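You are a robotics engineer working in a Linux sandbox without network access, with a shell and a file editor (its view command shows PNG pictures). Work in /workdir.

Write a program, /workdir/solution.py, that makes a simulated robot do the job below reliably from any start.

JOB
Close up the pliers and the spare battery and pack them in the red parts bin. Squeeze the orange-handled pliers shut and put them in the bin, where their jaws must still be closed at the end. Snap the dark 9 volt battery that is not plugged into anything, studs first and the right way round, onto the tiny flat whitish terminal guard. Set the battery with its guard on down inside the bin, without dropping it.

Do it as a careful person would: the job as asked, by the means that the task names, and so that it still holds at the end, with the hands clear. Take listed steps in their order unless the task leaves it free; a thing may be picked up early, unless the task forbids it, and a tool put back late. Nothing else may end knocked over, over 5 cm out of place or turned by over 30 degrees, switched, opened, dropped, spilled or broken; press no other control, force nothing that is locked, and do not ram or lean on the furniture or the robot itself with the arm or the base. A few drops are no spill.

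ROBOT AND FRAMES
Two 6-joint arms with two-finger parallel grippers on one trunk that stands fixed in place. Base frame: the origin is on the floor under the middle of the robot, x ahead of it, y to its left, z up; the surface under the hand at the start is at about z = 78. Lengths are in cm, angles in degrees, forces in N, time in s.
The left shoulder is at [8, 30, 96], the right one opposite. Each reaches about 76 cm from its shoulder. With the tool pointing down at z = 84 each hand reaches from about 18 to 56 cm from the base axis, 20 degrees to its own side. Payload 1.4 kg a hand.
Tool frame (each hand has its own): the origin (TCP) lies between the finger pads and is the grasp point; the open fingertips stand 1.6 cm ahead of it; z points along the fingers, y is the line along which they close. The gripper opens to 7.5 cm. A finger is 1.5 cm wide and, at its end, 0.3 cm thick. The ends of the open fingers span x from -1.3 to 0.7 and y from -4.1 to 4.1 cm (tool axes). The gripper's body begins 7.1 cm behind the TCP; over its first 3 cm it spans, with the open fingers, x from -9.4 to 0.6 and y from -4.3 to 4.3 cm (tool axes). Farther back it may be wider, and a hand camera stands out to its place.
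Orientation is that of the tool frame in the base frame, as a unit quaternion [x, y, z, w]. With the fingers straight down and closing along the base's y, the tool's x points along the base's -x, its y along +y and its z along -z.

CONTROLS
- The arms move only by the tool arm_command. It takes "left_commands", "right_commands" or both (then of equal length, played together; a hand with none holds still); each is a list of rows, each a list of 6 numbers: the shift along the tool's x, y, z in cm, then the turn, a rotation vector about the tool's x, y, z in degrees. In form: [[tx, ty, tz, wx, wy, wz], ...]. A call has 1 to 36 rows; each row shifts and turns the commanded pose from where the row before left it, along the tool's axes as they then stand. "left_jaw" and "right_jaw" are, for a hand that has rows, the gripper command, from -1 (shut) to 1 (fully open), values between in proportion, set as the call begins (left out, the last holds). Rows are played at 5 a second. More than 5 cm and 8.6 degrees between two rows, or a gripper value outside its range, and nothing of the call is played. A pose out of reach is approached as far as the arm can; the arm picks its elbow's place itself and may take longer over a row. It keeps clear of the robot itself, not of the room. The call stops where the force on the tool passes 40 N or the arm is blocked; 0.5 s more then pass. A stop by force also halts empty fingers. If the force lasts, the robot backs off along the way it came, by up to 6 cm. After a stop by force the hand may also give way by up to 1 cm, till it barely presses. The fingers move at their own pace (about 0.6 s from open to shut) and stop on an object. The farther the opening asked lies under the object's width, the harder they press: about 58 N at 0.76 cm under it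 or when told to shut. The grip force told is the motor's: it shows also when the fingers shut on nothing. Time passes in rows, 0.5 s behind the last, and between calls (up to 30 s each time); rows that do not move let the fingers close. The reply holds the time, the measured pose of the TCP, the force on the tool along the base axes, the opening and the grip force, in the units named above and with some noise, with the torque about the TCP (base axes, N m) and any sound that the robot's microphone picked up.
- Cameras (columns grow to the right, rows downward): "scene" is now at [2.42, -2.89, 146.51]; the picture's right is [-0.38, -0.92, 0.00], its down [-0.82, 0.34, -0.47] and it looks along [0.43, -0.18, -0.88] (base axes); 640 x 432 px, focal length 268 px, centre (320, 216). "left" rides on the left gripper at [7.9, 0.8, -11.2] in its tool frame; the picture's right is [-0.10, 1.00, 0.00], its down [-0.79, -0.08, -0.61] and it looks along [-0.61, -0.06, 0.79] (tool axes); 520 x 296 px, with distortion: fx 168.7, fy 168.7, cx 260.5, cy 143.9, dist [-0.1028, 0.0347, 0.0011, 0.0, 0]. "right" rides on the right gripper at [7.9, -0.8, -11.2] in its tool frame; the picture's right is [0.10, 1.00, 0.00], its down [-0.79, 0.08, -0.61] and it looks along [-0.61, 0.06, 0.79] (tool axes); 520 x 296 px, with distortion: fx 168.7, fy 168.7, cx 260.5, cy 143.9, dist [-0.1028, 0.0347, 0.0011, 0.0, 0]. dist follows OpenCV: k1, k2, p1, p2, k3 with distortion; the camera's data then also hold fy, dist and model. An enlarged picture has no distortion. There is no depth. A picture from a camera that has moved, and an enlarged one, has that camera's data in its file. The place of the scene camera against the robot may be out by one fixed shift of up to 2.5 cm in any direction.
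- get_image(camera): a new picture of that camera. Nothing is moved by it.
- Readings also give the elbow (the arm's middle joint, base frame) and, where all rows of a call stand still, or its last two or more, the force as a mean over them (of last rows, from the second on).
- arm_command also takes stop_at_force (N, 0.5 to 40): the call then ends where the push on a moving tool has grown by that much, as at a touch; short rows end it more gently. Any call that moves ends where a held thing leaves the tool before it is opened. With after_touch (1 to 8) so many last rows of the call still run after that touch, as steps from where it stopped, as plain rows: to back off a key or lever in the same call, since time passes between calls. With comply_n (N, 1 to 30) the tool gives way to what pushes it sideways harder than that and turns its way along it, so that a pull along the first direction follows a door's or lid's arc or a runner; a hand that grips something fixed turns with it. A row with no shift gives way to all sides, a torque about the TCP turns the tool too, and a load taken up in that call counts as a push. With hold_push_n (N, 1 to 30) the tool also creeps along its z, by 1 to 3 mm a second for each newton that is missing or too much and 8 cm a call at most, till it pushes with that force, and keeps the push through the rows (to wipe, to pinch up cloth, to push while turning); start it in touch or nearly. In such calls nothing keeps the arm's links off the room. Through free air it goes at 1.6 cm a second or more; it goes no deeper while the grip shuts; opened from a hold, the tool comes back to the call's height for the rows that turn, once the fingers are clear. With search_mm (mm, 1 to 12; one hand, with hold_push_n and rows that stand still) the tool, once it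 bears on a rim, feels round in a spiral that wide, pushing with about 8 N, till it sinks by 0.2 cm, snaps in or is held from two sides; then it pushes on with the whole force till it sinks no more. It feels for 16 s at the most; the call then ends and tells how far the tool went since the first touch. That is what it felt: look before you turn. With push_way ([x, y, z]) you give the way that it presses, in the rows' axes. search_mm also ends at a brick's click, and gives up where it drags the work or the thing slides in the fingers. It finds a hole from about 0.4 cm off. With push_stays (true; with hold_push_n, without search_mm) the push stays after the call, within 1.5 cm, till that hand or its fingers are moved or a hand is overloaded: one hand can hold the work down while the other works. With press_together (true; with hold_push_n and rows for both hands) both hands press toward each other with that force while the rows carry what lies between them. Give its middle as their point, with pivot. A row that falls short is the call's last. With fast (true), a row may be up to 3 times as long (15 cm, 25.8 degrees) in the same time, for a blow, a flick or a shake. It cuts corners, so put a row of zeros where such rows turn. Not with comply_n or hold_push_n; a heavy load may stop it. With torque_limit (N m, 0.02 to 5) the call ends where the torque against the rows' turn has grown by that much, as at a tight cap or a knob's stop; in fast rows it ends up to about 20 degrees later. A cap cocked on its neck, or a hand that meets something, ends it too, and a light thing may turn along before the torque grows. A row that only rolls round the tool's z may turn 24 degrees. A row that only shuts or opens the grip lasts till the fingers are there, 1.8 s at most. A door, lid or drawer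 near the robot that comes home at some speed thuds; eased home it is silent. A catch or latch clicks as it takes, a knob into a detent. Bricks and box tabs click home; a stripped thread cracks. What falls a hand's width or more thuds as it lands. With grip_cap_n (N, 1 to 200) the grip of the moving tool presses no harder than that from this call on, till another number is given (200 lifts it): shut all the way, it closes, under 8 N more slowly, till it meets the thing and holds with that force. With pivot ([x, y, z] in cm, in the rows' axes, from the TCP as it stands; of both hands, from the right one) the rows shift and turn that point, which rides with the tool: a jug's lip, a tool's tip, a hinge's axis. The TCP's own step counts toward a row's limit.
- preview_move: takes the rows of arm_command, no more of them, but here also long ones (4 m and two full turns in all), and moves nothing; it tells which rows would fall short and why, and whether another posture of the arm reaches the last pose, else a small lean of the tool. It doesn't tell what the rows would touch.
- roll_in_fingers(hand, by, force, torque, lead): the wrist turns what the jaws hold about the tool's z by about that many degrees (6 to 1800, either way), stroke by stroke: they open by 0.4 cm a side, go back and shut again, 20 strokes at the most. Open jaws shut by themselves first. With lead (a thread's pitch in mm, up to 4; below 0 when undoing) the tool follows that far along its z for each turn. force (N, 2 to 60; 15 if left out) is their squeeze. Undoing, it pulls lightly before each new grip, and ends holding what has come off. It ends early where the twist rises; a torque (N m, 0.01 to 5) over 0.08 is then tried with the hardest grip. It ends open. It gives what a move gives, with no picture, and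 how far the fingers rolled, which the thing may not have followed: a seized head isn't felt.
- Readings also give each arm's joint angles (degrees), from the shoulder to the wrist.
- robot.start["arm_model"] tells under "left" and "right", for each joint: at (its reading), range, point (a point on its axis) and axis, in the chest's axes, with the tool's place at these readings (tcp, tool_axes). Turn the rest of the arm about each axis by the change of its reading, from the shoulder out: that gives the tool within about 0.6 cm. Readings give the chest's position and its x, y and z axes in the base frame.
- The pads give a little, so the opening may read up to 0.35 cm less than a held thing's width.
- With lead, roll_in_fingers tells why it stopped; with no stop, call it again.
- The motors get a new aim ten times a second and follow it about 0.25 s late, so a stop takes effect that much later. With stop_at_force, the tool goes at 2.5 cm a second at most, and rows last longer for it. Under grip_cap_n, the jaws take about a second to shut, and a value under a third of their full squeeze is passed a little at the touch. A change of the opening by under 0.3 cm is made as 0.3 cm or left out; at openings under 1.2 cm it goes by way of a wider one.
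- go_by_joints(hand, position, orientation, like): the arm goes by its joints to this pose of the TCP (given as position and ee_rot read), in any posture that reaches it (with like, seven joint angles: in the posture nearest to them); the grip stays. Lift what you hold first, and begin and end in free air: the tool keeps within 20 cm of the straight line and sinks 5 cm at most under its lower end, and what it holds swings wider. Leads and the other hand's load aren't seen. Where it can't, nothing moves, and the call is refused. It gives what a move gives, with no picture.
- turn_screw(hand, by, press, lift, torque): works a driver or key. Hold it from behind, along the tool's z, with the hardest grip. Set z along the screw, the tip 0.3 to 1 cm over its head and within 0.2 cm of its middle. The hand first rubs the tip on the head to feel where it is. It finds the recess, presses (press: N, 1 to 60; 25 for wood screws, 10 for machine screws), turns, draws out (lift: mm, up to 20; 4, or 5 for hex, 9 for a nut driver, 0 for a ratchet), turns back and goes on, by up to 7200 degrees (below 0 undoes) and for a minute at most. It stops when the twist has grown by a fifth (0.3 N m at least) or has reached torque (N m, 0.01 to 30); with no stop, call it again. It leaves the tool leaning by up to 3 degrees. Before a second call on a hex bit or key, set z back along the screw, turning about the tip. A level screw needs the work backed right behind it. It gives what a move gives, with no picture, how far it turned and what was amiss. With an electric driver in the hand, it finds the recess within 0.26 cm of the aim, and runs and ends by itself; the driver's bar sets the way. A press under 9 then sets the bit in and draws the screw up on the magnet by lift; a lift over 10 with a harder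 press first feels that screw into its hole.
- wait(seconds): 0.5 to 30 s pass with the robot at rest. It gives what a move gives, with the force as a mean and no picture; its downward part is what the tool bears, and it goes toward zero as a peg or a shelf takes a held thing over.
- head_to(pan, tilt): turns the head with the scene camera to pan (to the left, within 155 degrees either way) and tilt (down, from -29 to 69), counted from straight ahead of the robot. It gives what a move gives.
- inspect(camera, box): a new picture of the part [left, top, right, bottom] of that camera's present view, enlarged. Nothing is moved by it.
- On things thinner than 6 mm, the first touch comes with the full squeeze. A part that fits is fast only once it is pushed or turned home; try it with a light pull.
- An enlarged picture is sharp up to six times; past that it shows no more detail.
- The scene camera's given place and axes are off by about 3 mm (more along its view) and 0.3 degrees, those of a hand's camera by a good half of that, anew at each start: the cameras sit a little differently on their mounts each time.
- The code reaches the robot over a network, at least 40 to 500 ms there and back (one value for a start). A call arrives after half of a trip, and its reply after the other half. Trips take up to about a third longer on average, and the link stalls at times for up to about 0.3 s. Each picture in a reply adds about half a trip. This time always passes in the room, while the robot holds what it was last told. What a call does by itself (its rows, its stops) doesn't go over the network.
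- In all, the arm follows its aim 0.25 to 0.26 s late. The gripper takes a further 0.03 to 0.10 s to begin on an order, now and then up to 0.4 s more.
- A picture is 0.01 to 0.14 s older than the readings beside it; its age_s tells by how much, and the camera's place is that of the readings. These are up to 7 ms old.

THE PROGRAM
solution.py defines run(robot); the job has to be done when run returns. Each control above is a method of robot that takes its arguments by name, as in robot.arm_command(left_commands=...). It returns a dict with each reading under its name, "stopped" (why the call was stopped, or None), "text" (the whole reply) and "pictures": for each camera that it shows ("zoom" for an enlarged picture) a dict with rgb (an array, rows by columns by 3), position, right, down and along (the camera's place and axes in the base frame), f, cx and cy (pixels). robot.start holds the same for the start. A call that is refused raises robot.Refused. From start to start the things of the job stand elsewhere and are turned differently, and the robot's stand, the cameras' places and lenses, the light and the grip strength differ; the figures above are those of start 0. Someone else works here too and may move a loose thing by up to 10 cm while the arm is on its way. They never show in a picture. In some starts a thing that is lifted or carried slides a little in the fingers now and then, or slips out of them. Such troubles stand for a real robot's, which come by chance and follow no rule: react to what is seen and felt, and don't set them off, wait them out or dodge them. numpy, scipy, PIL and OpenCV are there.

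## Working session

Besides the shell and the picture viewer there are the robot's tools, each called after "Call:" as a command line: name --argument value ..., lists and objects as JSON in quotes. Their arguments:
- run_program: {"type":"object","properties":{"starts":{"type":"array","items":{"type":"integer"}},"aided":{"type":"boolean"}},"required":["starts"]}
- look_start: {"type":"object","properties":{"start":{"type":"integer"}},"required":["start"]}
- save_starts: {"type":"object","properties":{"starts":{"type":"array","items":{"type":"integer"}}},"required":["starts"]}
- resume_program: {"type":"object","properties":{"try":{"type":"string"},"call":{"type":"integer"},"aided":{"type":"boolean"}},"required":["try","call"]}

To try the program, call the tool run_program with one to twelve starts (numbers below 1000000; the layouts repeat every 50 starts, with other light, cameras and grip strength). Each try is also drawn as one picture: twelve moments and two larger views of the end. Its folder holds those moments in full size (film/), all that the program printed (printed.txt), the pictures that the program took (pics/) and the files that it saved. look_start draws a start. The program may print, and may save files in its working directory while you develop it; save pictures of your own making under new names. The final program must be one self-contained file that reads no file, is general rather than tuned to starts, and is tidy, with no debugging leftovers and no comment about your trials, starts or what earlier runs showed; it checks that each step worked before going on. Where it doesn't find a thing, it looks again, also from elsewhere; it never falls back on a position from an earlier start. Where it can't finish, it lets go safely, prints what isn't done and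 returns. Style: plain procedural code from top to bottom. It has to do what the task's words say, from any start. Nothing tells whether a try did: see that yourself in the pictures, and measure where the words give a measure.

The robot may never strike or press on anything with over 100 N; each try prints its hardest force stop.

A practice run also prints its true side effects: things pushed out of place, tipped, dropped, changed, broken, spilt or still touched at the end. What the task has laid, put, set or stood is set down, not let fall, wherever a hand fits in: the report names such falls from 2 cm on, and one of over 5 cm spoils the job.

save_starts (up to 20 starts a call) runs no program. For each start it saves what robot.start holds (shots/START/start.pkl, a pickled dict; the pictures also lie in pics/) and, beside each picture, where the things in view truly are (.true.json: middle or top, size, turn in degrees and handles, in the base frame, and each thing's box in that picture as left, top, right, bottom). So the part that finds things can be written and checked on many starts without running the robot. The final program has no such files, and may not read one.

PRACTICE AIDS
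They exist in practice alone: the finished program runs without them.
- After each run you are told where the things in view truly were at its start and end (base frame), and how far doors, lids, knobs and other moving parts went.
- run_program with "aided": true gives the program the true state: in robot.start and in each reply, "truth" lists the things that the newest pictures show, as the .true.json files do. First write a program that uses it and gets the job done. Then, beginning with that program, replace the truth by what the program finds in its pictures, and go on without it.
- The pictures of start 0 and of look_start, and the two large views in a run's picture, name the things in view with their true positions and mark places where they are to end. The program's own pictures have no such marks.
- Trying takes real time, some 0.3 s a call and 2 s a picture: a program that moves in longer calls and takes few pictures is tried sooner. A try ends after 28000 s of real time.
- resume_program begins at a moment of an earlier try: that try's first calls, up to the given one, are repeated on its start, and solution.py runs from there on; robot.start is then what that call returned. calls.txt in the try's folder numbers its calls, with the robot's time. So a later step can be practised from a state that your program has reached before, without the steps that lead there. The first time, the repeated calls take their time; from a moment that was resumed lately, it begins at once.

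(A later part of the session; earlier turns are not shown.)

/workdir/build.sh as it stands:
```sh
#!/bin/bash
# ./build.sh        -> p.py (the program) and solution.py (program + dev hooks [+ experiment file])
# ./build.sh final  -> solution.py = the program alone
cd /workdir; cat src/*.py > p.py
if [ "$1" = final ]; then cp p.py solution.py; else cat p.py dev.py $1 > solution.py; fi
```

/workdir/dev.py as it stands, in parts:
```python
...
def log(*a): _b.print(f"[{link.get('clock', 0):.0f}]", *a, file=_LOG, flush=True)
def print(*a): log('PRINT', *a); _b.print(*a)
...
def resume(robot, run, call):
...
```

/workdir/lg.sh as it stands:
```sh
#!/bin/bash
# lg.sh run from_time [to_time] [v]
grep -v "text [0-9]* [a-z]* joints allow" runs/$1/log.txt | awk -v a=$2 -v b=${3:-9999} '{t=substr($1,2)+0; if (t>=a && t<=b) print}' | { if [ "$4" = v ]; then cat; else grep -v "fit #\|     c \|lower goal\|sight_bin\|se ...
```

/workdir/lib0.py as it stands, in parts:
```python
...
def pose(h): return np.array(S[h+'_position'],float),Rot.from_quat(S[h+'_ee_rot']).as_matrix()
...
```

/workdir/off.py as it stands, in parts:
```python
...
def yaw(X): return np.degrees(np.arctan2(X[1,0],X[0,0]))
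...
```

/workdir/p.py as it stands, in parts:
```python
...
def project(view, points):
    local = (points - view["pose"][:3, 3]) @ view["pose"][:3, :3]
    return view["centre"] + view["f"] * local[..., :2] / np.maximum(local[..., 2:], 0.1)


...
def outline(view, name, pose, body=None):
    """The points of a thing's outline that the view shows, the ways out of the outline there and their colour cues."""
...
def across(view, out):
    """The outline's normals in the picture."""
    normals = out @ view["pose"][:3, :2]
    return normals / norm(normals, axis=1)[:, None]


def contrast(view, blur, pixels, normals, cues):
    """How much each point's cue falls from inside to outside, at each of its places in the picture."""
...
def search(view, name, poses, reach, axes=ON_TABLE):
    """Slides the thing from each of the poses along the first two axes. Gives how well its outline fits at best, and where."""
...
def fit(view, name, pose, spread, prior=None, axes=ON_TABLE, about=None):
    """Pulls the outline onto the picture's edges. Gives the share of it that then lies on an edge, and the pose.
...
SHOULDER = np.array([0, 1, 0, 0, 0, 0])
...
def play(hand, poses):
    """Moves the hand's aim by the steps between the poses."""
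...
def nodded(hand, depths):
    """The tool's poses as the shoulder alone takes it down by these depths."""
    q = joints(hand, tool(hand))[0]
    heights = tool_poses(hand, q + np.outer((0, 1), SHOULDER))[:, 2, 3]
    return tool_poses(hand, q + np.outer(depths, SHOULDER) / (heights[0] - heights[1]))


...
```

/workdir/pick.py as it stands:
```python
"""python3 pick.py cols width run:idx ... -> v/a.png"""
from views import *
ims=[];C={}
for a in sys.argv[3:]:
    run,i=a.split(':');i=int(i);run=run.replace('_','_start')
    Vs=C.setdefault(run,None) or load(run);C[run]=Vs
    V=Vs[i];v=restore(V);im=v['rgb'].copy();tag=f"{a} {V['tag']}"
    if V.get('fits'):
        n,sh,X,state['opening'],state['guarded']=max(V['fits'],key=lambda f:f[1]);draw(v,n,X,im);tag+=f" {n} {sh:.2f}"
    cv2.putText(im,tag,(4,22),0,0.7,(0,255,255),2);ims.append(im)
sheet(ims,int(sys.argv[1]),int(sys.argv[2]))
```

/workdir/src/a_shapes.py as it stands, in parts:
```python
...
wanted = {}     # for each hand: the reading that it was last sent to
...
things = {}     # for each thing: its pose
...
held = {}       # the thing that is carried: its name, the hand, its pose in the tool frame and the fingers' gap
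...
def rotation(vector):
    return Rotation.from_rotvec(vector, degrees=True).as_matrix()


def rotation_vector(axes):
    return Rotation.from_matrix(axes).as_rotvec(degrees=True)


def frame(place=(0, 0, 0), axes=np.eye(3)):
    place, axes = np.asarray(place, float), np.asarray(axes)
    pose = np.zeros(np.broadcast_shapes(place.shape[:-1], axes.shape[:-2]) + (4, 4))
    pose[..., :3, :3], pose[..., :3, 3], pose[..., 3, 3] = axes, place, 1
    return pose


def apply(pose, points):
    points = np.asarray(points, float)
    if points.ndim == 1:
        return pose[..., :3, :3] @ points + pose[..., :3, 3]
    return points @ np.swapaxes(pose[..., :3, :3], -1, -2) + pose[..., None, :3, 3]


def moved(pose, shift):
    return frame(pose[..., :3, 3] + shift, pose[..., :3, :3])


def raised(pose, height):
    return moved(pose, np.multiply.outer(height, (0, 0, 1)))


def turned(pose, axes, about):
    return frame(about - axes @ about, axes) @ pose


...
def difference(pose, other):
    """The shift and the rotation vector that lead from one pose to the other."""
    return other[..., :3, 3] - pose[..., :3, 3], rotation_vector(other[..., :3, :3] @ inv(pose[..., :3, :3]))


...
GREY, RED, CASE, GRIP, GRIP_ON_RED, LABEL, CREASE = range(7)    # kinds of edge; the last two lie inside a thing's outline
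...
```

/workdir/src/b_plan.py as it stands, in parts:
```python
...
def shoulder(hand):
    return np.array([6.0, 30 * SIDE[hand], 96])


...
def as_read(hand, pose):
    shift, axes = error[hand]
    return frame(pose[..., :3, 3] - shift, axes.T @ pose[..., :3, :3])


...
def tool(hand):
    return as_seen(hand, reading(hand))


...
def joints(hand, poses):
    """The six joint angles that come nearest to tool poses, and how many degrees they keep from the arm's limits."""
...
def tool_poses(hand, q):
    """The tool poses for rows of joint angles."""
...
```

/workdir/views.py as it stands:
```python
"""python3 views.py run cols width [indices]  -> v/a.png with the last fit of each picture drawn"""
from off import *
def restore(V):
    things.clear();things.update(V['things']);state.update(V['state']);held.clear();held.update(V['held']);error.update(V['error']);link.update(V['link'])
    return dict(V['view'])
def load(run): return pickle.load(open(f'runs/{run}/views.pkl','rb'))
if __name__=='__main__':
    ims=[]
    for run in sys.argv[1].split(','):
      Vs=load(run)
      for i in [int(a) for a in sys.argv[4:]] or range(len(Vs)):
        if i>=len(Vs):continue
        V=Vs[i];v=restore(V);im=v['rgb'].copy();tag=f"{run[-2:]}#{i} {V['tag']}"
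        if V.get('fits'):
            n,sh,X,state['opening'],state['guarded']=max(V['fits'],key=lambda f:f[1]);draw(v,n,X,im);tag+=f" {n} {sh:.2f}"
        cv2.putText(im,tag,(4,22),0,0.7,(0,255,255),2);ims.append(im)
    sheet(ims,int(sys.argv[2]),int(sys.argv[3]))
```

```bash
cd /workdir && cat > t52.py <<'E'
from views import *
import glob,re
np.set_printoptions(precision=2)
for d in sorted(glob.glob('runs/029_start*')+glob.glob('runs/031_start*')):
    L=open(d+'/log.txt').read().split('\n');Vs=load(d[5:]);prev=None
    for k,l in enumerate(L):
        if 'MISS' in l:
            i=int(re.search(r'fit #(\d+)',L[k-2]).group(1))
            V=Vs[i];restore(V);h=held['hand'];m=np.r_[[float(x) for x in re.search(r'MISS \[(.*?)\]',l).group(1).split()],0]
            G=V['fits'][-1][2];B=V['fits'][0][2];rad=tool(h)[:3,3]-shoulder(h);rad[2]=0;rad/=norm(rad)
            P=Vs[i-1];G0=P['fits'][-1][2];B0=P['fits'][0][2]
            q1=np.array(V['link'][h+'_joint angles']);q0=np.array(P['link'][h+'_joint angles'])
            A=G[:3,:3];tb=rotation_vector(B[:3,:3]@A.T)
            tx=tool(h)[:3,0]@A
            print(f"{d[5:]:12}{i:4} {h[0]} gyaw {yaw(G):5.0f} toolx {tx[:2].round(1)} miss_g {(m@A)[:2]} radial {m@rad:.2f} {np.cross(rad,m)[2]:.2f} guard moved {((G[:3,3]-G0[:3,3])@A)[:2]} tilt {(tb@A)[:2].round(1)} dq {(q1-q0)[[0,1,3,4,5]].round(1)}")
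E
python3 t52.py
```

```text
029_start0    53 l gyaw   138 toolx [ 0. -1.] miss_g [-0.09  0.04] radial 0.08 -0.06 guard moved [-0.02  0.04] tilt [-0.4 -1.4] dq [-0.2  1.1  0.3 -0.3 -0.2]
029_start1    52 l gyaw   151 toolx [-0. -1.] miss_g [-0.08  0.06] radial 0.07 -0.07 guard moved [-0.11  0.06] tilt [-0.3 -0.7] dq [ 0.   0.8  0.2 -0.3 -0.1]
029_start12   48 l gyaw  -139 toolx [ 0.  -0.9] miss_g [ 0.03 -0.22] radial -0.23 0.01 guard moved [ 0.04 -0.06] tilt [-2.1 -0.1] dq [-0.1  0.5  0.3 -0.6 -0.2]
029_start12   54 l gyaw  -137 toolx [ 0. -1.] miss_g [-0.    0.11] radial 0.11 -0.01 guard moved [ 0.09 -0.03] tilt [-3.7 -0.1] dq [0.  0.7 0.2 0.  0. ]
029_start14   56 l gyaw   151 toolx [ 0.  -0.9] miss_g [ 0.28 -0.13] radial -0.25 0.18 guard moved [ 0.23 -0.09] tilt [-0.8 -1. ] dq [ 0.   0.4  0.2 -0.2  0. ]
029_start14   60 l gyaw   152 toolx [ 0.  -0.9] miss_g [-0.07  0.04] radial 0.06 -0.05 guard moved [-0.03 -0.09] tilt [-0.9 -1.3] dq [ 0.   0.6  0.5 -0.7  0. ]
029_start22   64 l gyaw  -118 toolx [-0.  -0.9] miss_g [0.01 0.09] radial 0.09 0.00 guard moved [0.03 0.08] tilt [-2.4  0.7] dq [ 0.   0.8  0.5 -0.5 -0.3]
029_start31   88 l gyaw    92 toolx [-0.   0.9] miss_g [-0.   -0.04] radial 0.04 0.02 guard moved [ 0.04 -0.12] tilt [ 1.1 -1.5] dq [-0.1  0.5  0.4 -0.3  0. ]
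029_start5    61 l gyaw  -119 toolx [-0.  -0.9] miss_g [-0.02  0.05] radial 0.05 0.01 guard moved [0.04 0.03] tilt [-1.8  0.3] dq [ 0.   0.5  0.7 -0.7  0.1]
029_start8    58 l gyaw   -52 toolx [ 0.  -0.9] miss_g [0. 0.] radial 0.00 0.00 guard moved [-0.05 -0.06] tilt [0.6 0.4] dq [ 0.1  0.7  0.5 -0.5  0. ]
031_start10   64 l gyaw    61 toolx [0. 1.] miss_g [-0.03  0.2 ] radial -0.20 -0.00 guard moved [-0.03  0.16] tilt [1.9 0.2] dq [ 0.   0.5  0.5 -0.6  0. ]
031_start10   72 l gyaw    61 toolx [-0.  1.] miss_g [0.08 0.23] radial -0.21 0.11 guard moved [-0.01  0.33] tilt [2.5 0.2] dq [ 0.   0.2  0.3 -0.3  0. ]
031_start10   75 l gyaw    55 toolx [-0.  1.] miss_g [ 0.03 -0.06] radial 0.07 0.02 guard moved [-0.03  0.07] tilt [3.2 0.2] dq [ 0.   0.4  0.5 -0.6  0. ]
031_start11  111 l gyaw   132 toolx [-0.   0.9] miss_g [0.05 0.01] radial -0.05 0.02 guard moved [-0.01  0.  ] tilt [ 1.1 -1.1] dq [ 0.   0.1  0.1 -0.1  0. ]
031_start13   60 l gyaw  -120 toolx [-0.  -0.9] miss_g [-0.05 -0.34] radial -0.34 0.05 guard moved [-0.04 -0.22] tilt [-1.5  0.7] dq [ 0.1  0.1  0.6 -0.7  0. ]
031_start13   76 l gyaw  -119 toolx [-0.  -0.9] miss_g [-0.08 -0.27] radial -0.27 0.08 guard moved [-0.13 -0.28] tilt [-1.5  0.4] dq [ 0.   0.2  0.6 -0.6  0. ]
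031_start13   82 l gyaw  -123 toolx [ 0.  -0.9] miss_g [-0.02  0.08] radial 0.08 0.01 guard moved [ 0.05 -0.  ] tilt [-2.9  0.4] dq [ 0.1  0.5  0.  -0.1  0.1]
031_start15   71 l gyaw  -120 toolx [ 0. -1.] miss_g [-0.03  0.11] radial 0.11 0.02 guard moved [-0.08  0.1 ] tilt [-2.1  0.5] dq [ 0.   0.6  0.1 -0.1 -0.1]
031_start15   79 l gyaw  -120 toolx [ 0. -1.] miss_g [-0.03 -0.29] radial -0.29 0.06 guard moved [-0.1  -0.22] tilt [-3.4  0.4] dq [-0.1  0.6  0.3 -0.2 -0.1]
031_start15   82 l gyaw  -118 toolx [-0. -1.] miss_g [-0.    0.11] radial 0.11 -0.01 guard moved [-0.08  0.09] tilt [-4.4  0.1] dq [-0.2  0.3  0.6 -0.7 -0.3]
031_start16  104 l gyaw   151 toolx [ 0. -1.] miss_g [-0.07  0.07] radial 0.08 -0.07 guard moved [-0.01  0.04] tilt [-1.3 -0.5] dq [ 0.   1.   0.  -0.1 -0.2]
031_start18   59 l gyaw  -145 toolx [ 0.  -0.9] miss_g [-0.01 -0.28] radial -0.23 0.16 guard moved [-0.03 -0.18] tilt [-1.8 -0.4] dq [ 0.   0.7  0.4 -0.7 -0.2]
031_start18   69 l gyaw  -145 toolx [ 0.  -0.9] miss_g [-0.02  0.11] radial 0.10 -0.04 guard moved [-0.01  0.  ] tilt [-2.8 -0.9] dq [-0.2  0.8  0.3 -0.4 -0.4]
031_start2    74 l gyaw   -33 toolx [ 0. -1.] miss_g [0.   0.23] radial 0.09 0.21 guard moved [-0.11  0.33] tilt [-0.3  1.9] dq [0.  0.6 0.3 0.2 0. ]
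031_start2    80 l gyaw   -33 toolx [ 0. -1.] miss_g [-0.19 -0.17] radial -0.24 -0.08 guard moved [-0.06 -0.06] tilt [-0.3  2.1] dq [-0.1  0.3  0.5 -0.6 -0.2]
031_start2    84 l gyaw   -34 toolx [-0. -1.] miss_g [0.01 0.24] radial 0.10 0.21 guard moved [-0.02  0.21] tilt [-0.9  3. ] dq [ 0.   0.7  0.1 -0.2 -0.2]
031_start2    91 l gyaw   -33 toolx [-0. -1.] miss_g [-0.03 -0.35] radial -0.17 -0.32 guard moved [-0.04 -0.23] tilt [-1.2  3.6] dq [0.  0.2 0.  0.  0.1]
031_start2   108 l gyaw   -34 toolx [ 0. -1.] miss_g [0.25 0.16] radial 0.30 0.05 guard moved [ 0.19 -0.16] tilt [0.5 0.8] dq [ 0.   0.5 -0.1  0.1  0. ]
031_start2   117 l gyaw   -34 toolx [-0. -1.] miss_g [-0.02  0.23] radial 0.07 0.22 guard moved [0.02 0.27] tilt [0.3 1.8] dq [ 0.   1.  -0.1  0.1  0.1]
031_start2   122 l gyaw   -33 toolx [-0. -1.] miss_g [-0.1  -0.02] radial -0.10 0.02 guard moved [-0.08  0.15] tilt [0.1 2.2] dq [ 0.   0.1  1.  -1.   0. ]
031_start2   130 l gyaw   -35 toolx [ 0. -1.] miss_g [-0.09 -0.2 ] radial -0.17 -0.14 guard moved [-0.07 -0.16] tilt [0.3 0.6] dq [ 0.   0.3  0.3 -0.3 -0.3]
031_start2   139 l gyaw   -38 toolx [-0. -1.] miss_g [ 0.08 -0.19] radial -0.01 -0.21 guard moved [ 0.01 -0.06] tilt [0.  1.4] dq [-0.1  0.   0.   0.  -0.1]
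031_start2   147 l gyaw   -39 toolx [ 0. -1.] miss_g [0.07 0.31] radial 0.21 0.23 guard moved [0.06 0.29] tilt [-0.6  2. ] dq [ 0.   0.7  0.5 -0.4  0.1]
031_start2   152 l gyaw   -40 toolx [-0. -1.] miss_g [-0.05 -0.22] radial -0.15 -0.17 guard moved [ 0.01 -0.12] tilt [-1.   3.2] dq [ 0.1  0.5 -0.2  0.2  0. ]
031_start2   169 l gyaw   -40 toolx [ 0. -1.] miss_g [-0.13 -0.27] radial -0.24 -0.17 guard moved [-0.1  -0.22] tilt [-0.9  2.4] dq [ 0.   0.5  0.7 -0.5  0.1]
031_start2   173 l gyaw   -39 toolx [-0. -1.] miss_g [-0.09  0.27] radial 0.05 0.27 guard moved [-0.11  0.11] tilt [-1.7  3.4] dq [0.  1.  0.  0.  0.1]
031_start2   182 l gyaw   -42 toolx [ 0.1 -1. ] miss_g [-0.09  0.27] radial 0.06 0.28 guard moved [-0.16  0.24] tilt [-2.5  4.3] dq [ 0.1  0.7  0.6 -0.5  0. ]
031_start2   187 l gyaw   -43 toolx [-0. -1.] miss_g [ 0.15 -0.25] radial -0.01 -0.29 guard moved [-0.04 -0.03] tilt [-3.   5.3] dq [-0.1  0.7  0.1  0.   0. ]
031_start2   204 l gyaw   -43 toolx [ 0. -1.] miss_g [0.03 0.1 ] radial 0.08 0.07 guard moved [-0.1   0.17] tilt [-0.5  1.3] dq [-0.3  0.5  0.5 -0.4 -0.3]
031_start2   209 l gyaw   -42 toolx [-0. -1.] miss_g [ 0.03 -0.09] radial -0.02 -0.10 guard moved [0.01 0.06] tilt [-0.8  2.1] dq [ 0.   0.8  0.  -0.1  0. ]
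031_start3    68 l gyaw   152 toolx [ 0.  -0.9] miss_g [ 0.21 -0.19] radial -0.26 0.13 guard moved [-0.04 -0.25] tilt [-1.1 -1.7] dq [-0.2  0.2  0.1 -0.4 -0.2]
031_start3    77 l gyaw   153 toolx [ 0.  -0.9] miss_g [-0.03 -0.01] radial 0.02 0.02 guard moved [ 0.08 -0.03] tilt [-1.6 -2.3] dq [ 0.   0.2  0.9 -0.8  0. ]
031_start7    51 l gyaw   -62 toolx [-0.  -0.9] miss_g [0.01 0.03] radial 0.02 0.02 guard moved [-0.13 -0.03] tilt [-1.1  2. ] dq [0.  0.7 0.2 0.  0. ]
031_start9    55 l gyaw   152 toolx [-0.  -0.9] miss_g [-0.01  0.03] radial 0.01 -0.03 guard moved [-0.01 -0.  ] tilt [-0.8 -1. ] dq [ 0.   0.8  0.4 -0.4  0. ]
```

```bash
cd /workdir && python3 pick.py 2 780 031_2:83 031_2:84 031_2:90 031_2:91 031_13:59 031_13:60; W=200 ./lg.sh 031_start13 268 345 | sed 's/TRUE//'
```

```text
[270] look -> left guard [42.16 9.7 78. ] y-120.3 t0.0 err [0.89 0.83 0.17] [ 0.11 -2.22 1.07]  [40.9, 8.7, 78.3] y-120.0 t0
[279] lower -> left height -0.27 off [ 0.08 -0.07 -0.23] [-0.12 -0.23 -0.07] F [-1.8, 1.6, 3.3]
[282] misfit -> h 1.12 off [-0.07 0.21] yaw 1.8 F [-0.2, -1.0, 1.3]  [40.6, 8.9, 81.9] y-121.0 t1 [40.4, 9.2, 78.3] y-120.0 t0
[284] misfit -> h 0.39 off [-0.12 0.21] yaw -1.2 F [3.2, -2.8, 0.8]  [40.7, 8.9, 81.2] y-119.0 t1 [40.4, 9.2, 78.3] y-120.0 t0
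[286] misfit -> h 0.47 off [-0.22 0.04] yaw -0.2 F [0.2, -0.9, 1.6]  [40.7, 9.0, 81.3] y-120.0 t1 [40.4, 9.2, 78.3] y-120.0 t0
[289] misfit -> h 0.42 off [-0.17 0.12] yaw 0.2 F [4.3, -2.9, 0.9]  [40.7, 9.0, 81.2] y-120.0 t1 [40.4, 9.2, 78.3] y-120.0 t0
[290] misfit -> h 0.00 off [-0.27 0.21] yaw -0.1 F [-1.7, 0.8, 2.2]  [40.6, 9.0, 80.9] y-120.0 t1 [40.3, 9.3, 78.3] y-120.0 t0
[290] MISS [-0.27 0.21] offset [0 0] drift [0. 0.]
[292] PRINT Trouble: the guard cannot be seen under the battery.
[296] route -> left to [36.89 38.83 99.17] q [ 25. -1. 105. 63. -33. 66.] least 5.10 top 99 call 306
[301] find -> bin [ 56.3 -11.41 78. ] y-0.3 t0.0 share 0.89 open 0 head 0.05  [54.9, -12.0, 84.3] y0.0 t0
[301] find -> guard [41.9 10.14 78. ] y-120.9 t0.0 share 1.00 open 0 head 0.05  [40.3, 9.4, 78.3] y-120.0 t0
[301] choose -> battery left width 2.55 grip z [-0.01 0.37 -0.93] goal [41.9 10.14 78.6 ] y-120.9 t0.0 final True
[301] route -> left to [41.52 10.3 87.21] q [-32. 25. 101. 32. -1. -1.] least 4.00 top 100 call 316
[308] check_grip -> slid 0.07 gap 2.52 in tool [1.33 0.02 4.37] now [41.8 10.32 82.57] y-120.7 t0.7  [41.1, 8.0, 84.4] y-120.0 t2
[308] look -> left guard [41.06 10.45 78. ] y-120.2 t0.0 err [0.45 0.88 0.13] [ 0.95 -2.18 1.81]  [40.3, 9.4, 78.3] y-120.0 t0
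[311] look -> left guard [41.13 10.55 78. ] y-119.9 t0.0 err [0.44 0.89 0.17] [ 0.86 -2.23 1.81]  [40.3, 9.4, 78.3] y-120.0 t0
[320] lower -> left height -0.29 off [ 0.13 -0.05 -0.24] [-0.12 -0.43 -0. ] F [-0.4, 0.8, 3.4]
[322] misfit -> h 0.95 off [0.11 0.08] yaw 1.2 F [-0.9, 0.0, 2.1]  [39.9, 9.8, 81.8] y-121.0 t1 [39.9, 9.9, 78.3] y-120.0 t0
[325] misfit -> h 0.51 off [-0.28 0.04] yaw -0.5 F [0.8, -1.1, 1.6]  [40.2, 9.7, 81.3] y-120.0 t1 [39.9, 9.9, 78.3] y-120.0 t0
[327] misfit -> h 0.49 off [-0.2 0.05] yaw -0.1 F [-0.1, 0.2, 1.3]  [40.2, 9.7, 81.3] y-120.0 t1 [39.9, 9.9, 78.3] y-120.0 t0
[328] misfit -> h 0.00 off [-0.2 0.2] yaw -0.1 F [-3.1, 1.4, 1.4]  [40.0, 9.8, 80.9] y-120.0 t1 [39.7, 10.0, 78.3] y-119.0 t0
[328] MISS [-0.2 0.2] offset [0 0] drift [0. 0.]
[331] misfit -> h 1.24 off [-0.35 0.14] yaw -1.9 F [-0.4, -0.2, 0.7]  [39.9, 9.8, 82.0] y-120.0 t2 [39.5, 10.1, 78.3] y-122.0 t0
[333] misfit -> h 0.56 off [-0. 0.11] yaw -0.6 F [-3.2, 0.9, 0.5]  [39.6, 9.9, 81.4] y-122.0 t1 [39.5, 10.1, 78.3] y-122.0 t0
[335] misfit -> h 0.55 off [-0.21 -0.05] yaw 0.1 F [-0.8, 0.0, 2.1]  [39.8, 10.0, 81.3] y-123.0 t1 [39.5, 10.1, 78.3] y-122.0 t0
[338] misfit -> h 0.49 off [-0.03 0.1 ] yaw 0.1 F [-0.8, -0.4, 1.2]  [39.7, 9.9, 81.3] y-123.0 t2 [39.5, 10.1, 78.3] y-122.0 t0
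[340] misfit -> h 0.45 off [-0.08 0.07] yaw 0.2 F [-0.9, -2.1, 1.7]  [39.7, 9.9, 81.2] y-122.0 t2 [39.5, 10.1, 78.3] y-122.0 t0
[341] misfit -> h 0.00 off [ 0.08 -0.03] yaw -1.3 F [-0.6, 0.3, 1.8]  [39.6, 10.0, 80.9] y-122.0 t2 [39.5, 10.0, 78.3] y-123.0 t1
[341] MISS [ 0.08 -0.03] offset [0 0] drift [-0.1 0.1]
[341] press goal [40.17 11.1 82.99]
[343] text 360 heard: snap
[343] !! arm_command 360 None snap
```

View /workdir/v/a.png

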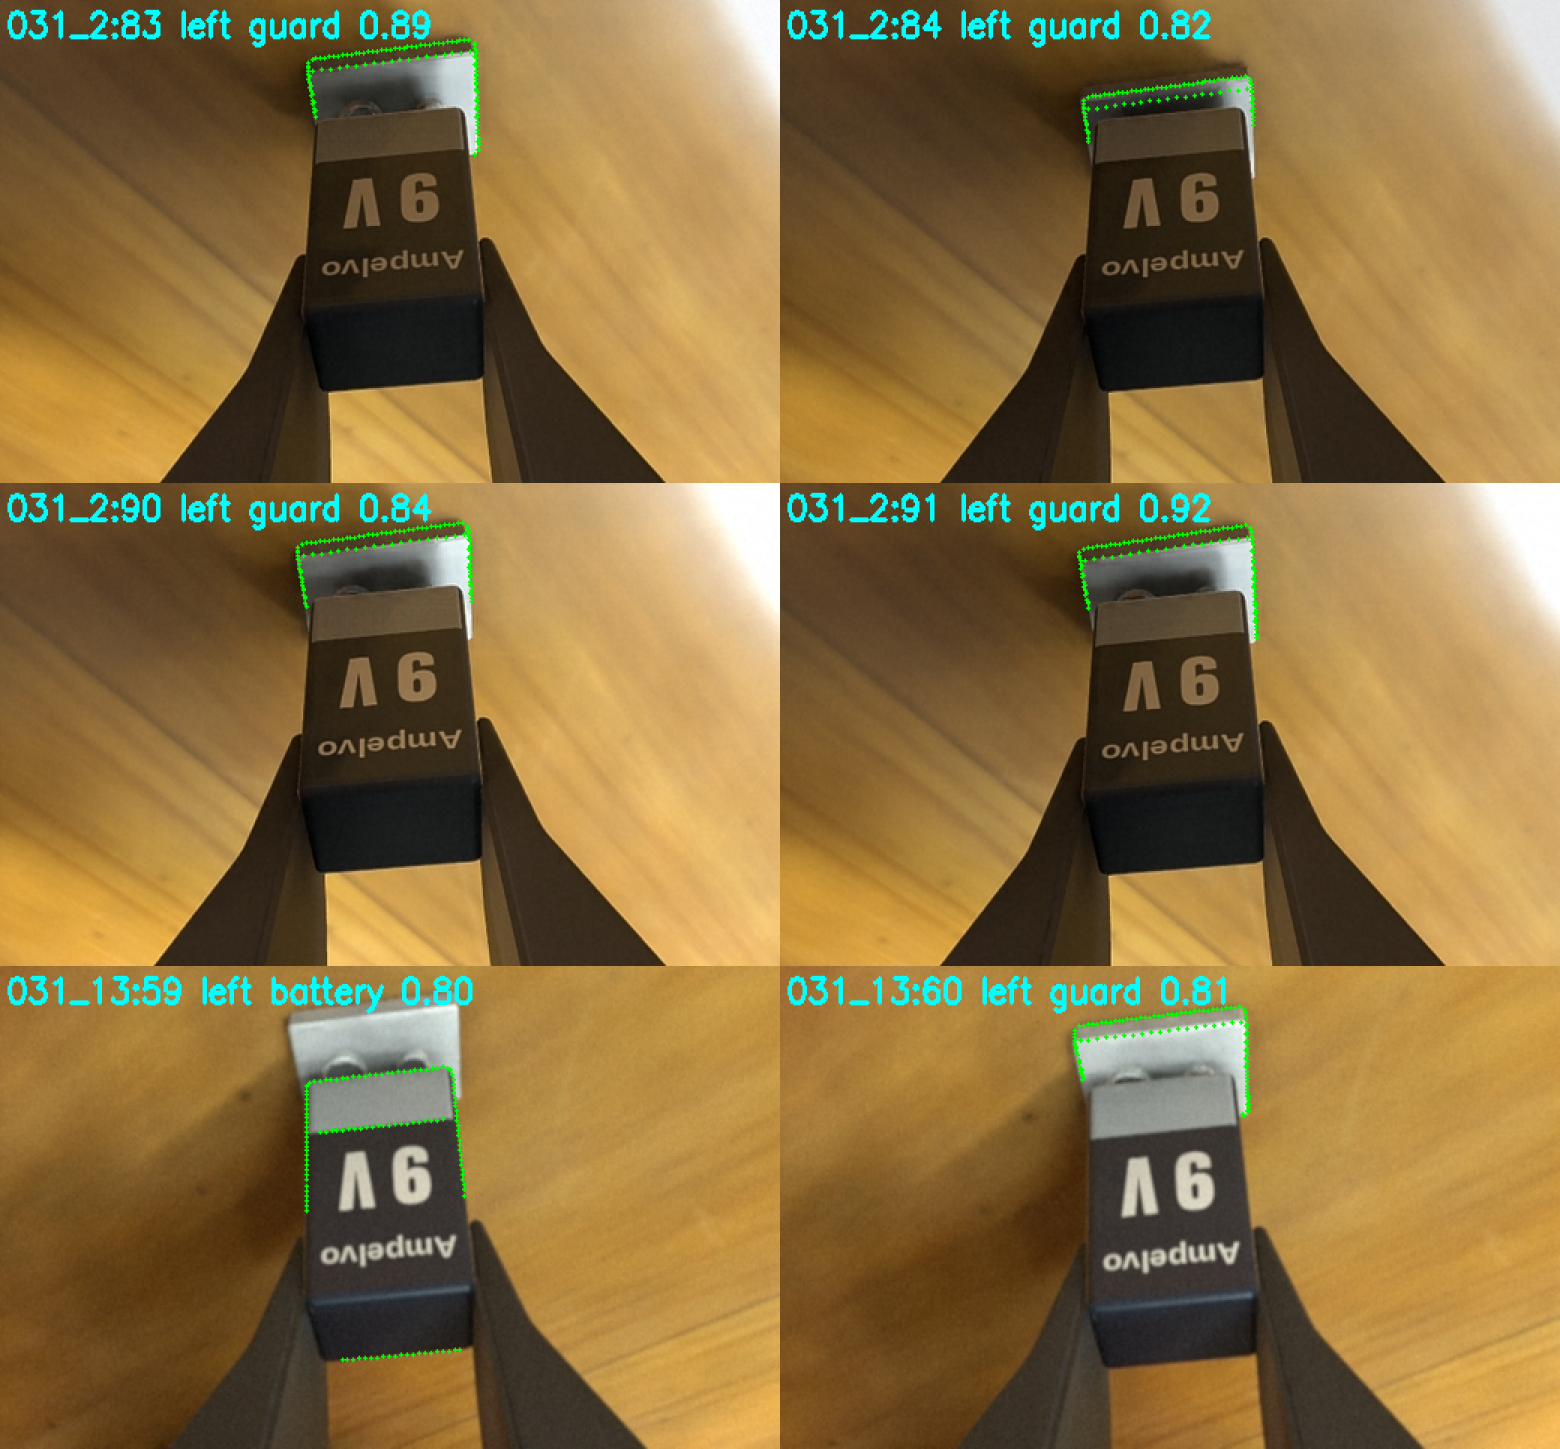

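```bash
cd /workdir && python3 - <<'E'
from views import *
for r in ('031_start2','031_start13','031_start15','031_start10'):
  Vs=load(r)
  print(r,[(i,V['link']['clock'],V['call']) for i,V in enumerate(Vs) if V['held'].get('name')=='battery' and len(V.get('fits',[]))==2 and V['fits'][1][0]=='guard'][:2])
E
cat > x9.py <<'E'
def hop2(hand, goal, least, rows, relief):
    up = joints(hand, raised(tool(hand), np.array([0, 0.6, 1.2])))[0]
    q, above = joints(hand, raised(goal, np.array([0, 2.2])))[0]
    bend = np.copysign(max(least - abs(above[2] - q[2]), 0), above[2] - q[2])
    way = above - q + (-0.8, 0, bend, -bend, 1.6, 1.6)
    descent = np.outer((1, *np.linspace(1, 0, rows + 1)), way)
    back = np.sign(way) * relief * np.array([0.5, 0, 1, 1.5, 1, 1])
    tail = [q, q, q + back] if relief else []
    wanted[hand] = as_read(hand, goal)
    play(hand, as_read(hand, tool_poses(hand, np.vstack([up[0] + (up - up[0]) * SHOULDER, q + descent, *tail]))))
    return back

def experiment(robot):
    run, call = RESUME
    resume(robot, run, call)
    hand = held["hand"]
    P = held["pose"][:3, 3]
    target = raised(tool(hand), 0.8)
    rad = target[:3, 3] - shoulder(hand); rad[2] = 0; rad /= norm(rad); A = np.c_[rad, np.cross((0, 0, 1), rad), (0, 0, 1)]
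    for least, rows, relief in ((2, 4, 0), (2, 4, 0.6), (4, 4, 0), (4, 4, 0.6), (4, 8, 0.6), (6, 4, 0.6), (2, 2, 0.6), (4, 2, 0.6), (2, 10, 0.6), (4, 4, 1.0)):
        goal, back, E, D = target, np.zeros(6), [], []
        for k in range(10):
            goal = tool_poses(hand, joints(hand, goal)[0] - back)[0]
            back = hop2(hand, goal, least, rows, relief)
            p0 = apply(tool(hand), P); q0 = joints(hand, tool(hand))[0][0]
            start, end = apply(nodded(hand, (0, 1)), P)
            e = apply(target, P) - p0
            miss = e - (end - start) * (-e[2])
            E.append(np.r_[(miss @ A)[:2], e[2]])
            goal = moved(turned(tool(hand), rotation(difference(tool(hand), target)[1] * 0.5), p0), e * (1 if k < 2 else 0.6))
            if k >= 6:
                way = nodded(hand, np.linspace(0, 0.6, 4))
                play(hand, as_read(hand, way))
                d = apply(tool(hand), P) - p0
                D.append(np.r_[((d - (end - start) * (-d[2])) @ A)[:2], d[2]])
                dq = joints(hand, way[-1])[0][0] - joints(hand, way[0])[0][0]
                goal = tool_poses(hand, joints(hand, goal)[0] - dq + joints(hand, tool(hand))[0][0] - q0)[0]
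        E, D = np.array(E), np.array(D)
        log('VAR', least, rows, relief, 'hop rad', E[2:, 0], 'tan', E[2:, 1].std().round(2), 'z', E[2:, 2].std().round(2), '| nod rad', D[:, 0], 'tan', D[:, 1], 'z', D[:, 2])
E
grep -n "^26[4-9]\|^ *26[4-9]" runs/031_start2/calls.txt | cut -c1-150
```

```text
031_start2 [(62, 287.7, 267), (63, 290.4, 269)]
031_start13 [(56, 281.6, 292), (57, 283.9, 294)]
031_start15 [(61, 316.6, 287), (62, 319.2, 289)]
031_start10 [(60, 316.2, 301), (61, 318.6, 303)]
264:264 284.6 s arm_command
265:265 285.4 s arm_command
266:266 287.7 s arm_command
267:267 287.9 s inspect
268:268 290.4 s arm_command
269:269 290.5 s inspect
```

```bash
cd /workdir && (echo "RESUME = '031_start2', 267"; cat x9.py) > x10.py && ./build.sh x10.py
```

```text
(no output)
```

Call:
resume_program --try "031_start2" --call 267 --aided true

```text
start 2: the program ran to its end; ended at 634 s after 145 calls; force stops 0; side effects: battery guard/cap is still touched; picture: runs/032_start2/film.png
truly, at the start (base frame, cm): pliers handle middle [31.4, -19.4, 78.9], turned to 30.0 degrees (shut 0.0, open 30.0); orange combination pliers middle [34.8, -15.1, 78.9], turned -32.0 degrees; battery terminal guard middle [48.8, 21.9, 78.3], turned -33.0 degrees; spare 9 volt battery middle [53.0, 25.0, 80.3], turned -90.0 degrees; short red wire middle [59.5, -21.6, 78.2], turned -116.0 degrees; cream surface socket middle [69.9, 35.8, 80.0], turned -84.0 degrees; red parts bin middle [55.0, -2.0, 84.2], turned 0.0 degrees; light blue cable middle [72.6, -30.9, 78.8]; white cable middle [75.4, -35.0, 79.2]; white triple switch middle [71.9, 9.1, 79.2], turned -93.0 degrees; dark blue cable middle [80.2, -36.0, 78.3]; clear-handled screwdriver middle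 [73.4, -0.5, 78.8], turned 17.0 degrees; tall blue housing middle [61.5, 68.5, 81.2], turned -104.0 degrees
truly, at the end (base frame, cm): pliers handle middle [55.7, -1.1, 79.3], turned to -0.0 degrees (shut 0.0, open 30.0); orange combination pliers middle [58.3, -2.9, 79.3], turned -86.0 degrees; battery terminal guard middle [48.7, 22.0, 78.3], turned -33.0 degrees; spare 9 volt battery middle [48.1, 21.7, 82.8], turned -33.0 degrees; red parts bin middle [55.0, -2.0, 84.2], turned 0.0 degrees; white switch third rocker middle [70.0, 9.2, 80.4], turned to 7.0 degrees (shut -7.0, open 7.0); cream surface socket middle [69.9, 35.8, 80.0], turned -84.0 degrees; white switch second rocker middle [71.9, 9.1, 80.4], turned to 7.0 degrees (shut -7.0, open 7.0); white triple switch middle [71.9, 9.1, 79.2], turned -93.0 degrees; white switch first rocker middle [73.9, 9.0, 80.4], turned to -7.0 degrees (shut -7.0, open 7.0); white triple socket middle [86.3, 39.8, 80.0], turned -97.0 degrees; short white wire middle [88.7, 9.6, 82.9], turned 15.0 degrees; short white wire middle [88.7, 8.6, 83.2], turned 30.0 degrees; light blue cable middle [72.6, -30.9, 78.8]; short white wire middle [89.5, 8.5, 82.8], turned 36.0 degrees; white cable middle [75.4, -35.0, 79.2]
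truly, parts that move: pliers handle turns from 0 (shut) to 30 (open) degrees: 30 at the start, -0 to 30 on the way, -0 at the end; white switch third rocker turns from -7 (shut) to 7 (open) degrees: 7 at the start, 7 to 7 on the way, 7 at the end; white switch second rocker turns from -7 (shut) to 7 (open) degrees: 7 at the start, 7 to 7 on the way, 7 at the end; white switch first rocker turns from -7 (shut) to 7 (open) degrees: -7 at the start, -7 to -7 on the way, -7 at the end
```

```bash
cd /workdir && grep "VAR\|Trace\|Error" runs/032_start2/log.txt | sed 's/  */ /g'
```

```text
[319] VAR 2 4 0 hop rad [ 0.08 0.08 -0.05 -0.03 0.03 0.01 -0.06 -0.09] tan 0.07 z 0.28 | nod rad [ 0.02 -0.07 0.01 -0.24] tan [ 0.07 -0.08 -0. -0.03] z [-0.92 -0.09 -0.62 -0.41]
[353] VAR 2 4 0.6 hop rad [-0.22 -0.08 0.15 0.1 -0.12 0.18 -0.21 -0.01] tan 0.08 z 0.18 | nod rad [-0.17 0.25 -0.29 -0.01] tan [ 0.03 -0.02 -0.12 -0.02] z [-0.4 -0.35 -0.07 -0.03]
[382] VAR 4 4 0 hop rad [ 0.09 -0.12 0.04 -0.14 -0.02 0.16 0.02 -0.03] tan 0.06 z 0.18 | nod rad [-0.08 0.02 0.02 0.01] tan [-0.07 -0.01 -0.02 -0.03] z [-0.44 -0.45 -0.14 -0.62]
[416] VAR 4 4 0.6 hop rad [-0.05 0.05 0.03 -0.24 0.27 -0.25 -0.1 0.31] tan 0.04 z 0.2 | nod rad [ 0.17 -0.17 -0.11 0.04] tan [ 0.03 -0.04 0.01 -0.06] z [-0.15 -0.34 -0.27 -0.12]
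[458] VAR 4 8 0.6 hop rad [ 0.13 -0.01 0.05 -0.03 -0.02 0.13 -0.18 -0.17] tan 0.06 z 0.13 | nod rad [-0.03 -0.03 -0.03 -0.24] tan [-0.03 0.02 -0.05 0.02] z [-0.3 -0.37 -0.32 -0.03]
[493] VAR 6 4 0.6 hop rad [ 0.28 0.14 0.03 -0.17 0.03 -0.01 0. -0. ] tan 0.1 z 0.13 | nod rad [-0.05 0.05 -0.11 -0.11] tan [ 0.01 0.05 0.03 -0.02] z [-0.48 -0.1 -0.53 -0.42]
[523] VAR 2 2 0.6 hop rad [-0.05 0.35 -0.18 -0.02 0.22 0.04 0.01 -0.01] tan 0.09 z 0.21 | nod rad [ 0.03 0.09 -0.12 -0.12] tan [-0.01 0.02 -0.04 -0.03] z [-0.44 -0.07 -0.14 -0.37]
[554] VAR 4 2 0.6 hop rad [ 0.02 0.04 0.17 -0.08 0.01 -0.21 -0.05 0.24] tan 0.1 z 0.18 | nod rad [ 0.14 -0.13 -0.03 0.13] tan [-0. 0.07 -0.02 0.01] z [-0.22 -0.39 -0.13 0.02]
[600] VAR 2 10 0.6 hop rad [-0.24 0.07 -0.09 -0.12 0.27 0.07 -0.14 0.2 ] tan 0.05 z 0.11 | nod rad [ 0.02 0.07 -0.09 0.07] tan [-0.03 -0.05 -0.08 -0.05] z [-0.3 -0.33 -0.15 -0.25]
[634] VAR 4 4 1.0 hop rad [-0.05 0.03 0.08 0.01 -0.11 0.06 -0.3 0.18] tan 0.07 z 0.15 | nod rad [-0.02 -0.01 -0.34 0.01] tan [ 0.1 0.03 -0. 0.07] z [-0.34 -0.02 0.04 -0.16]
```

```bash
cd /workdir && cat > t53.py <<'E'
from views import *
import glob,re
np.set_printoptions(precision=2)
def strength(view,name,pose):
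    P,out,cues=outline(view,name,pose);N=across(view,out);tr=np.linspace(-1.5,1.5,5)
    f=contrast(view,1.2,project(view,P)[:,None]+N[:,None]*tr[:,None],N,cues).max(1)
    far=abs(out@pose[:3,1])>0.4
    return ' '.join(f"{np.median(f[m]):.2f}" if m.any() else '-' for m in (far&(cues==GREY),far&(cues==CREASE),~far))
for d in sorted(glob.glob('runs/029_start*')+glob.glob('runs/031_start*')):
    L=open(d+'/log.txt').read().split('\n');Vs=load(d[5:])
    for k,l in enumerate(L):
        if 'MISS' in l:
            i=int(re.search(r'fit #(\d+)',L[k-2]).group(1))
            V=Vs[i];v=restore(V);G=V['fits'][-1][2];things['battery']=V['fits'][0][2]
            line=f"{d[5:]:12}{i:4} was {V['fits'][-1][1]:.2f} y {(G[:3,3]-things['battery'][:3,3])@G[:3,1]:5.2f} [{strength(v,'guard',G)}]"
            seen=[0]
            for s in (-0.3,-0.15,0.15,0.3):
                sh,X=fit(v,'guard',G@frame((0,s,0)),(1,1,0.01,0.1,0.1,10));dy=(X[:3,3]-G[:3,3])@G[:3,1]
                if min(abs(dy-np.array(seen)))>0.06: seen.append(dy);line+=f" | {dy:.2f}: {sh:.2f} [{strength(v,'guard',X)}]"
            print(line)
E
python3 t53.py
```

```text
029_start0    53 was 0.89 y  0.04 [0.12 0.20 0.09] | 0.26: 0.69 [0.06 0.14 0.05]
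029_start1    52 was 0.85 y  0.06 [0.13 0.22 0.10] | 0.26: 0.55 [0.05 0.13 0.07]
029_start12   48 was 0.87 y -0.23 [0.12 0.19 0.19] | -0.27: 0.62 [0.01 0.17 0.18]
029_start12   54 was 0.87 y  0.11 [0.11 0.22 0.19] | -0.26: 0.62 [0.03 0.18 0.19] | 0.34: 0.42 [0.02 0.09 0.19]
029_start14   56 was 0.96 y -0.13 [0.16 0.28 0.26] | -0.28: 0.65 [0.03 0.17 0.26] | 0.48: 0.48 [0.01 0.14 0.26]
029_start14   60 was 0.84 y  0.04 [0.15 0.26 0.15] | -0.28: 0.68 [0.03 0.18 0.15] | 0.35: 0.59 [0.06 0.16 0.11]
029_start22   64 was 0.86 y  0.09 [0.13 0.21 0.20] | -0.27: 0.52 [0.02 0.14 0.18] | 0.37: 0.46 [0.04 0.15 0.20]
029_start31   88 was 0.97 y -0.04 [0.10 0.29 0.22] | -0.27: 0.83 [0.06 0.12 0.23]
029_start5    61 was 0.88 y  0.05 [0.13 0.21 0.20] | -0.27: 0.52 [0.02 0.12 0.19] | 0.39: 0.50 [0.03 0.17 0.20]
029_start8    58 was 0.74 y -0.00 [0.04 0.11 0.16] | 0.22: 0.43 [0.02 0.08 0.16]
031_start10   64 was 0.82 y  0.20 [0.12 0.20 0.18]
031_start10   72 was 0.88 y  0.22 [0.13 0.22 0.20]
031_start10   75 was 0.90 y -0.07 [0.12 0.17 0.19] | -0.30: 0.53 [0.01 0.09 0.19] | 0.18: 0.58 [0.03 0.12 0.18]
031_start11  111 was 0.91 y  0.01 [0.06 0.20 0.21] | -0.32: 0.89 [0.06 0.15 0.21]
031_start13   60 was 0.81 y -0.34 [0.13 0.23 0.19]
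031_start13   76 was 0.83 y -0.27 [0.13 0.23 0.19]
031_start13   82 was 0.86 y  0.09 [0.12 0.21 0.19] | -0.26: 0.52 [0.02 0.12 0.18] | 0.36: 0.50 [0.03 0.16 0.18]
031_start15   71 was 0.89 y  0.11 [0.14 0.22 0.23]
031_start15   79 was 0.85 y -0.29 [0.14 0.26 0.23]
031_start15   82 was 0.88 y  0.11 [0.12 0.22 0.21] | 0.30: 0.48 [0.02 0.11 0.21]
031_start16  104 was 0.83 y  0.07 [0.13 0.17 0.12] | -0.22: 0.49 [0.02 0.15 0.11] | 0.30: 0.47 [0.04 0.12 0.09]
031_start18   59 was 0.92 y -0.29 [0.12 0.17 0.17] | -0.27: 0.62 [0.01 0.14 0.17]
031_start18   69 was 0.89 y  0.11 [0.11 0.16 0.16] | -0.27: 0.51 [0.02 0.16 0.15] | 0.40: 0.45 [0.01 0.11 0.16]
031_start2    74 was 0.87 y  0.23 [0.05 0.06 0.18] | -0.24: 0.63 [0.03 0.10 0.18]
031_start2    80 was 0.73 y -0.17 [0.03 0.14 0.17] | -0.29: 0.42 [0.01 0.03 0.16] | 0.23: 0.84 [0.05 0.05 0.18]
031_start2    84 was 0.82 y  0.23 [0.05 0.06 0.17] | -0.23: 0.72 [0.03 0.12 0.15]
031_start2    91 was 0.92 y -0.35 [0.04 0.23 0.20] | -0.28: 0.54 [0.02 0.04 0.15] | 0.22: 0.88 [0.07 0.05 0.20]
031_start2   108 was 0.80 y  0.16 [0.04 0.06 0.07] | -0.23: 0.70 [0.03 0.08 0.07]
031_start2   117 was 0.91 y  0.23 [0.05 0.06 0.19] | -0.24: 0.65 [0.03 0.11 0.19]
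031_start2   122 was 0.84 y -0.02 [0.07 0.04 0.20] | -0.23: 0.89 [0.04 0.21 0.20] | 0.15: 0.52 [0.03 0.08 0.20]
031_start2   130 was 0.94 y -0.26 [0.05 0.20 0.19] | -0.30: 0.47 [0.01 0.03 0.18] | 0.24: 0.84 [0.06 0.04 0.19]
031_start2   139 was 0.90 y -0.25 [0.05 0.20 0.20] | -0.29: 0.52 [0.01 0.03 0.14] | 0.23: 0.87 [0.06 0.05 0.21]
031_start2   147 was 0.88 y  0.24 [0.05 0.09 0.21] | -0.24: 0.90 [0.04 0.14 0.20]
031_start2   152 was 0.91 y -0.29 [0.05 0.21 0.20] | -0.30: 0.47 [0.01 0.03 0.17] | 0.22: 0.85 [0.06 0.03 0.20]
031_start2   169 was 0.92 y -0.31 [0.05 0.22 0.21] | -0.29: 0.53 [0.01 0.04 0.18] | 0.22: 0.85 [0.07 0.03 0.22]
031_start2   173 was 0.90 y  0.22 [0.06 0.09 0.20] | -0.23: 0.84 [0.04 0.17 0.19]
031_start2   182 was 0.82 y  0.24 [0.05 0.09 0.18] | -0.23: 0.89 [0.04 0.13 0.16]
031_start2   187 was 0.96 y -0.28 [0.05 0.25 0.11] | -0.31: 0.49 [0.01 0.03 0.06] | 0.20: 0.86 [0.07 0.04 0.10]
031_start2   204 was 0.86 y  0.20 [0.06 0.11 0.22] | -0.24: 0.95 [0.05 0.16 0.22]
031_start2   209 was 0.88 y  0.00 [0.05 0.19 0.20] | -0.27: 0.41 [0.01 0.03 0.16] | 0.24: 0.85 [0.05 0.10 0.21]
031_start3    68 was 0.96 y -0.19 [0.10 0.16 0.18] | -0.27: 0.63 [0.02 0.15 0.18]
031_start3    77 was 1.00 y -0.01 [0.11 0.16 0.13] | -0.27: 0.65 [0.02 0.15 0.12]
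031_start7    51 was 0.92 y  0.03 [0.08 0.20 0.20] | 0.31: 0.89 [0.06 0.16 0.22]
031_start9    55 was 0.71 y  0.03 [0.11 0.18 0.08] | -0.29: 0.44 [0.02 0.17 0.08] | 0.39: 0.37 [0.03 0.15 0.04]
```

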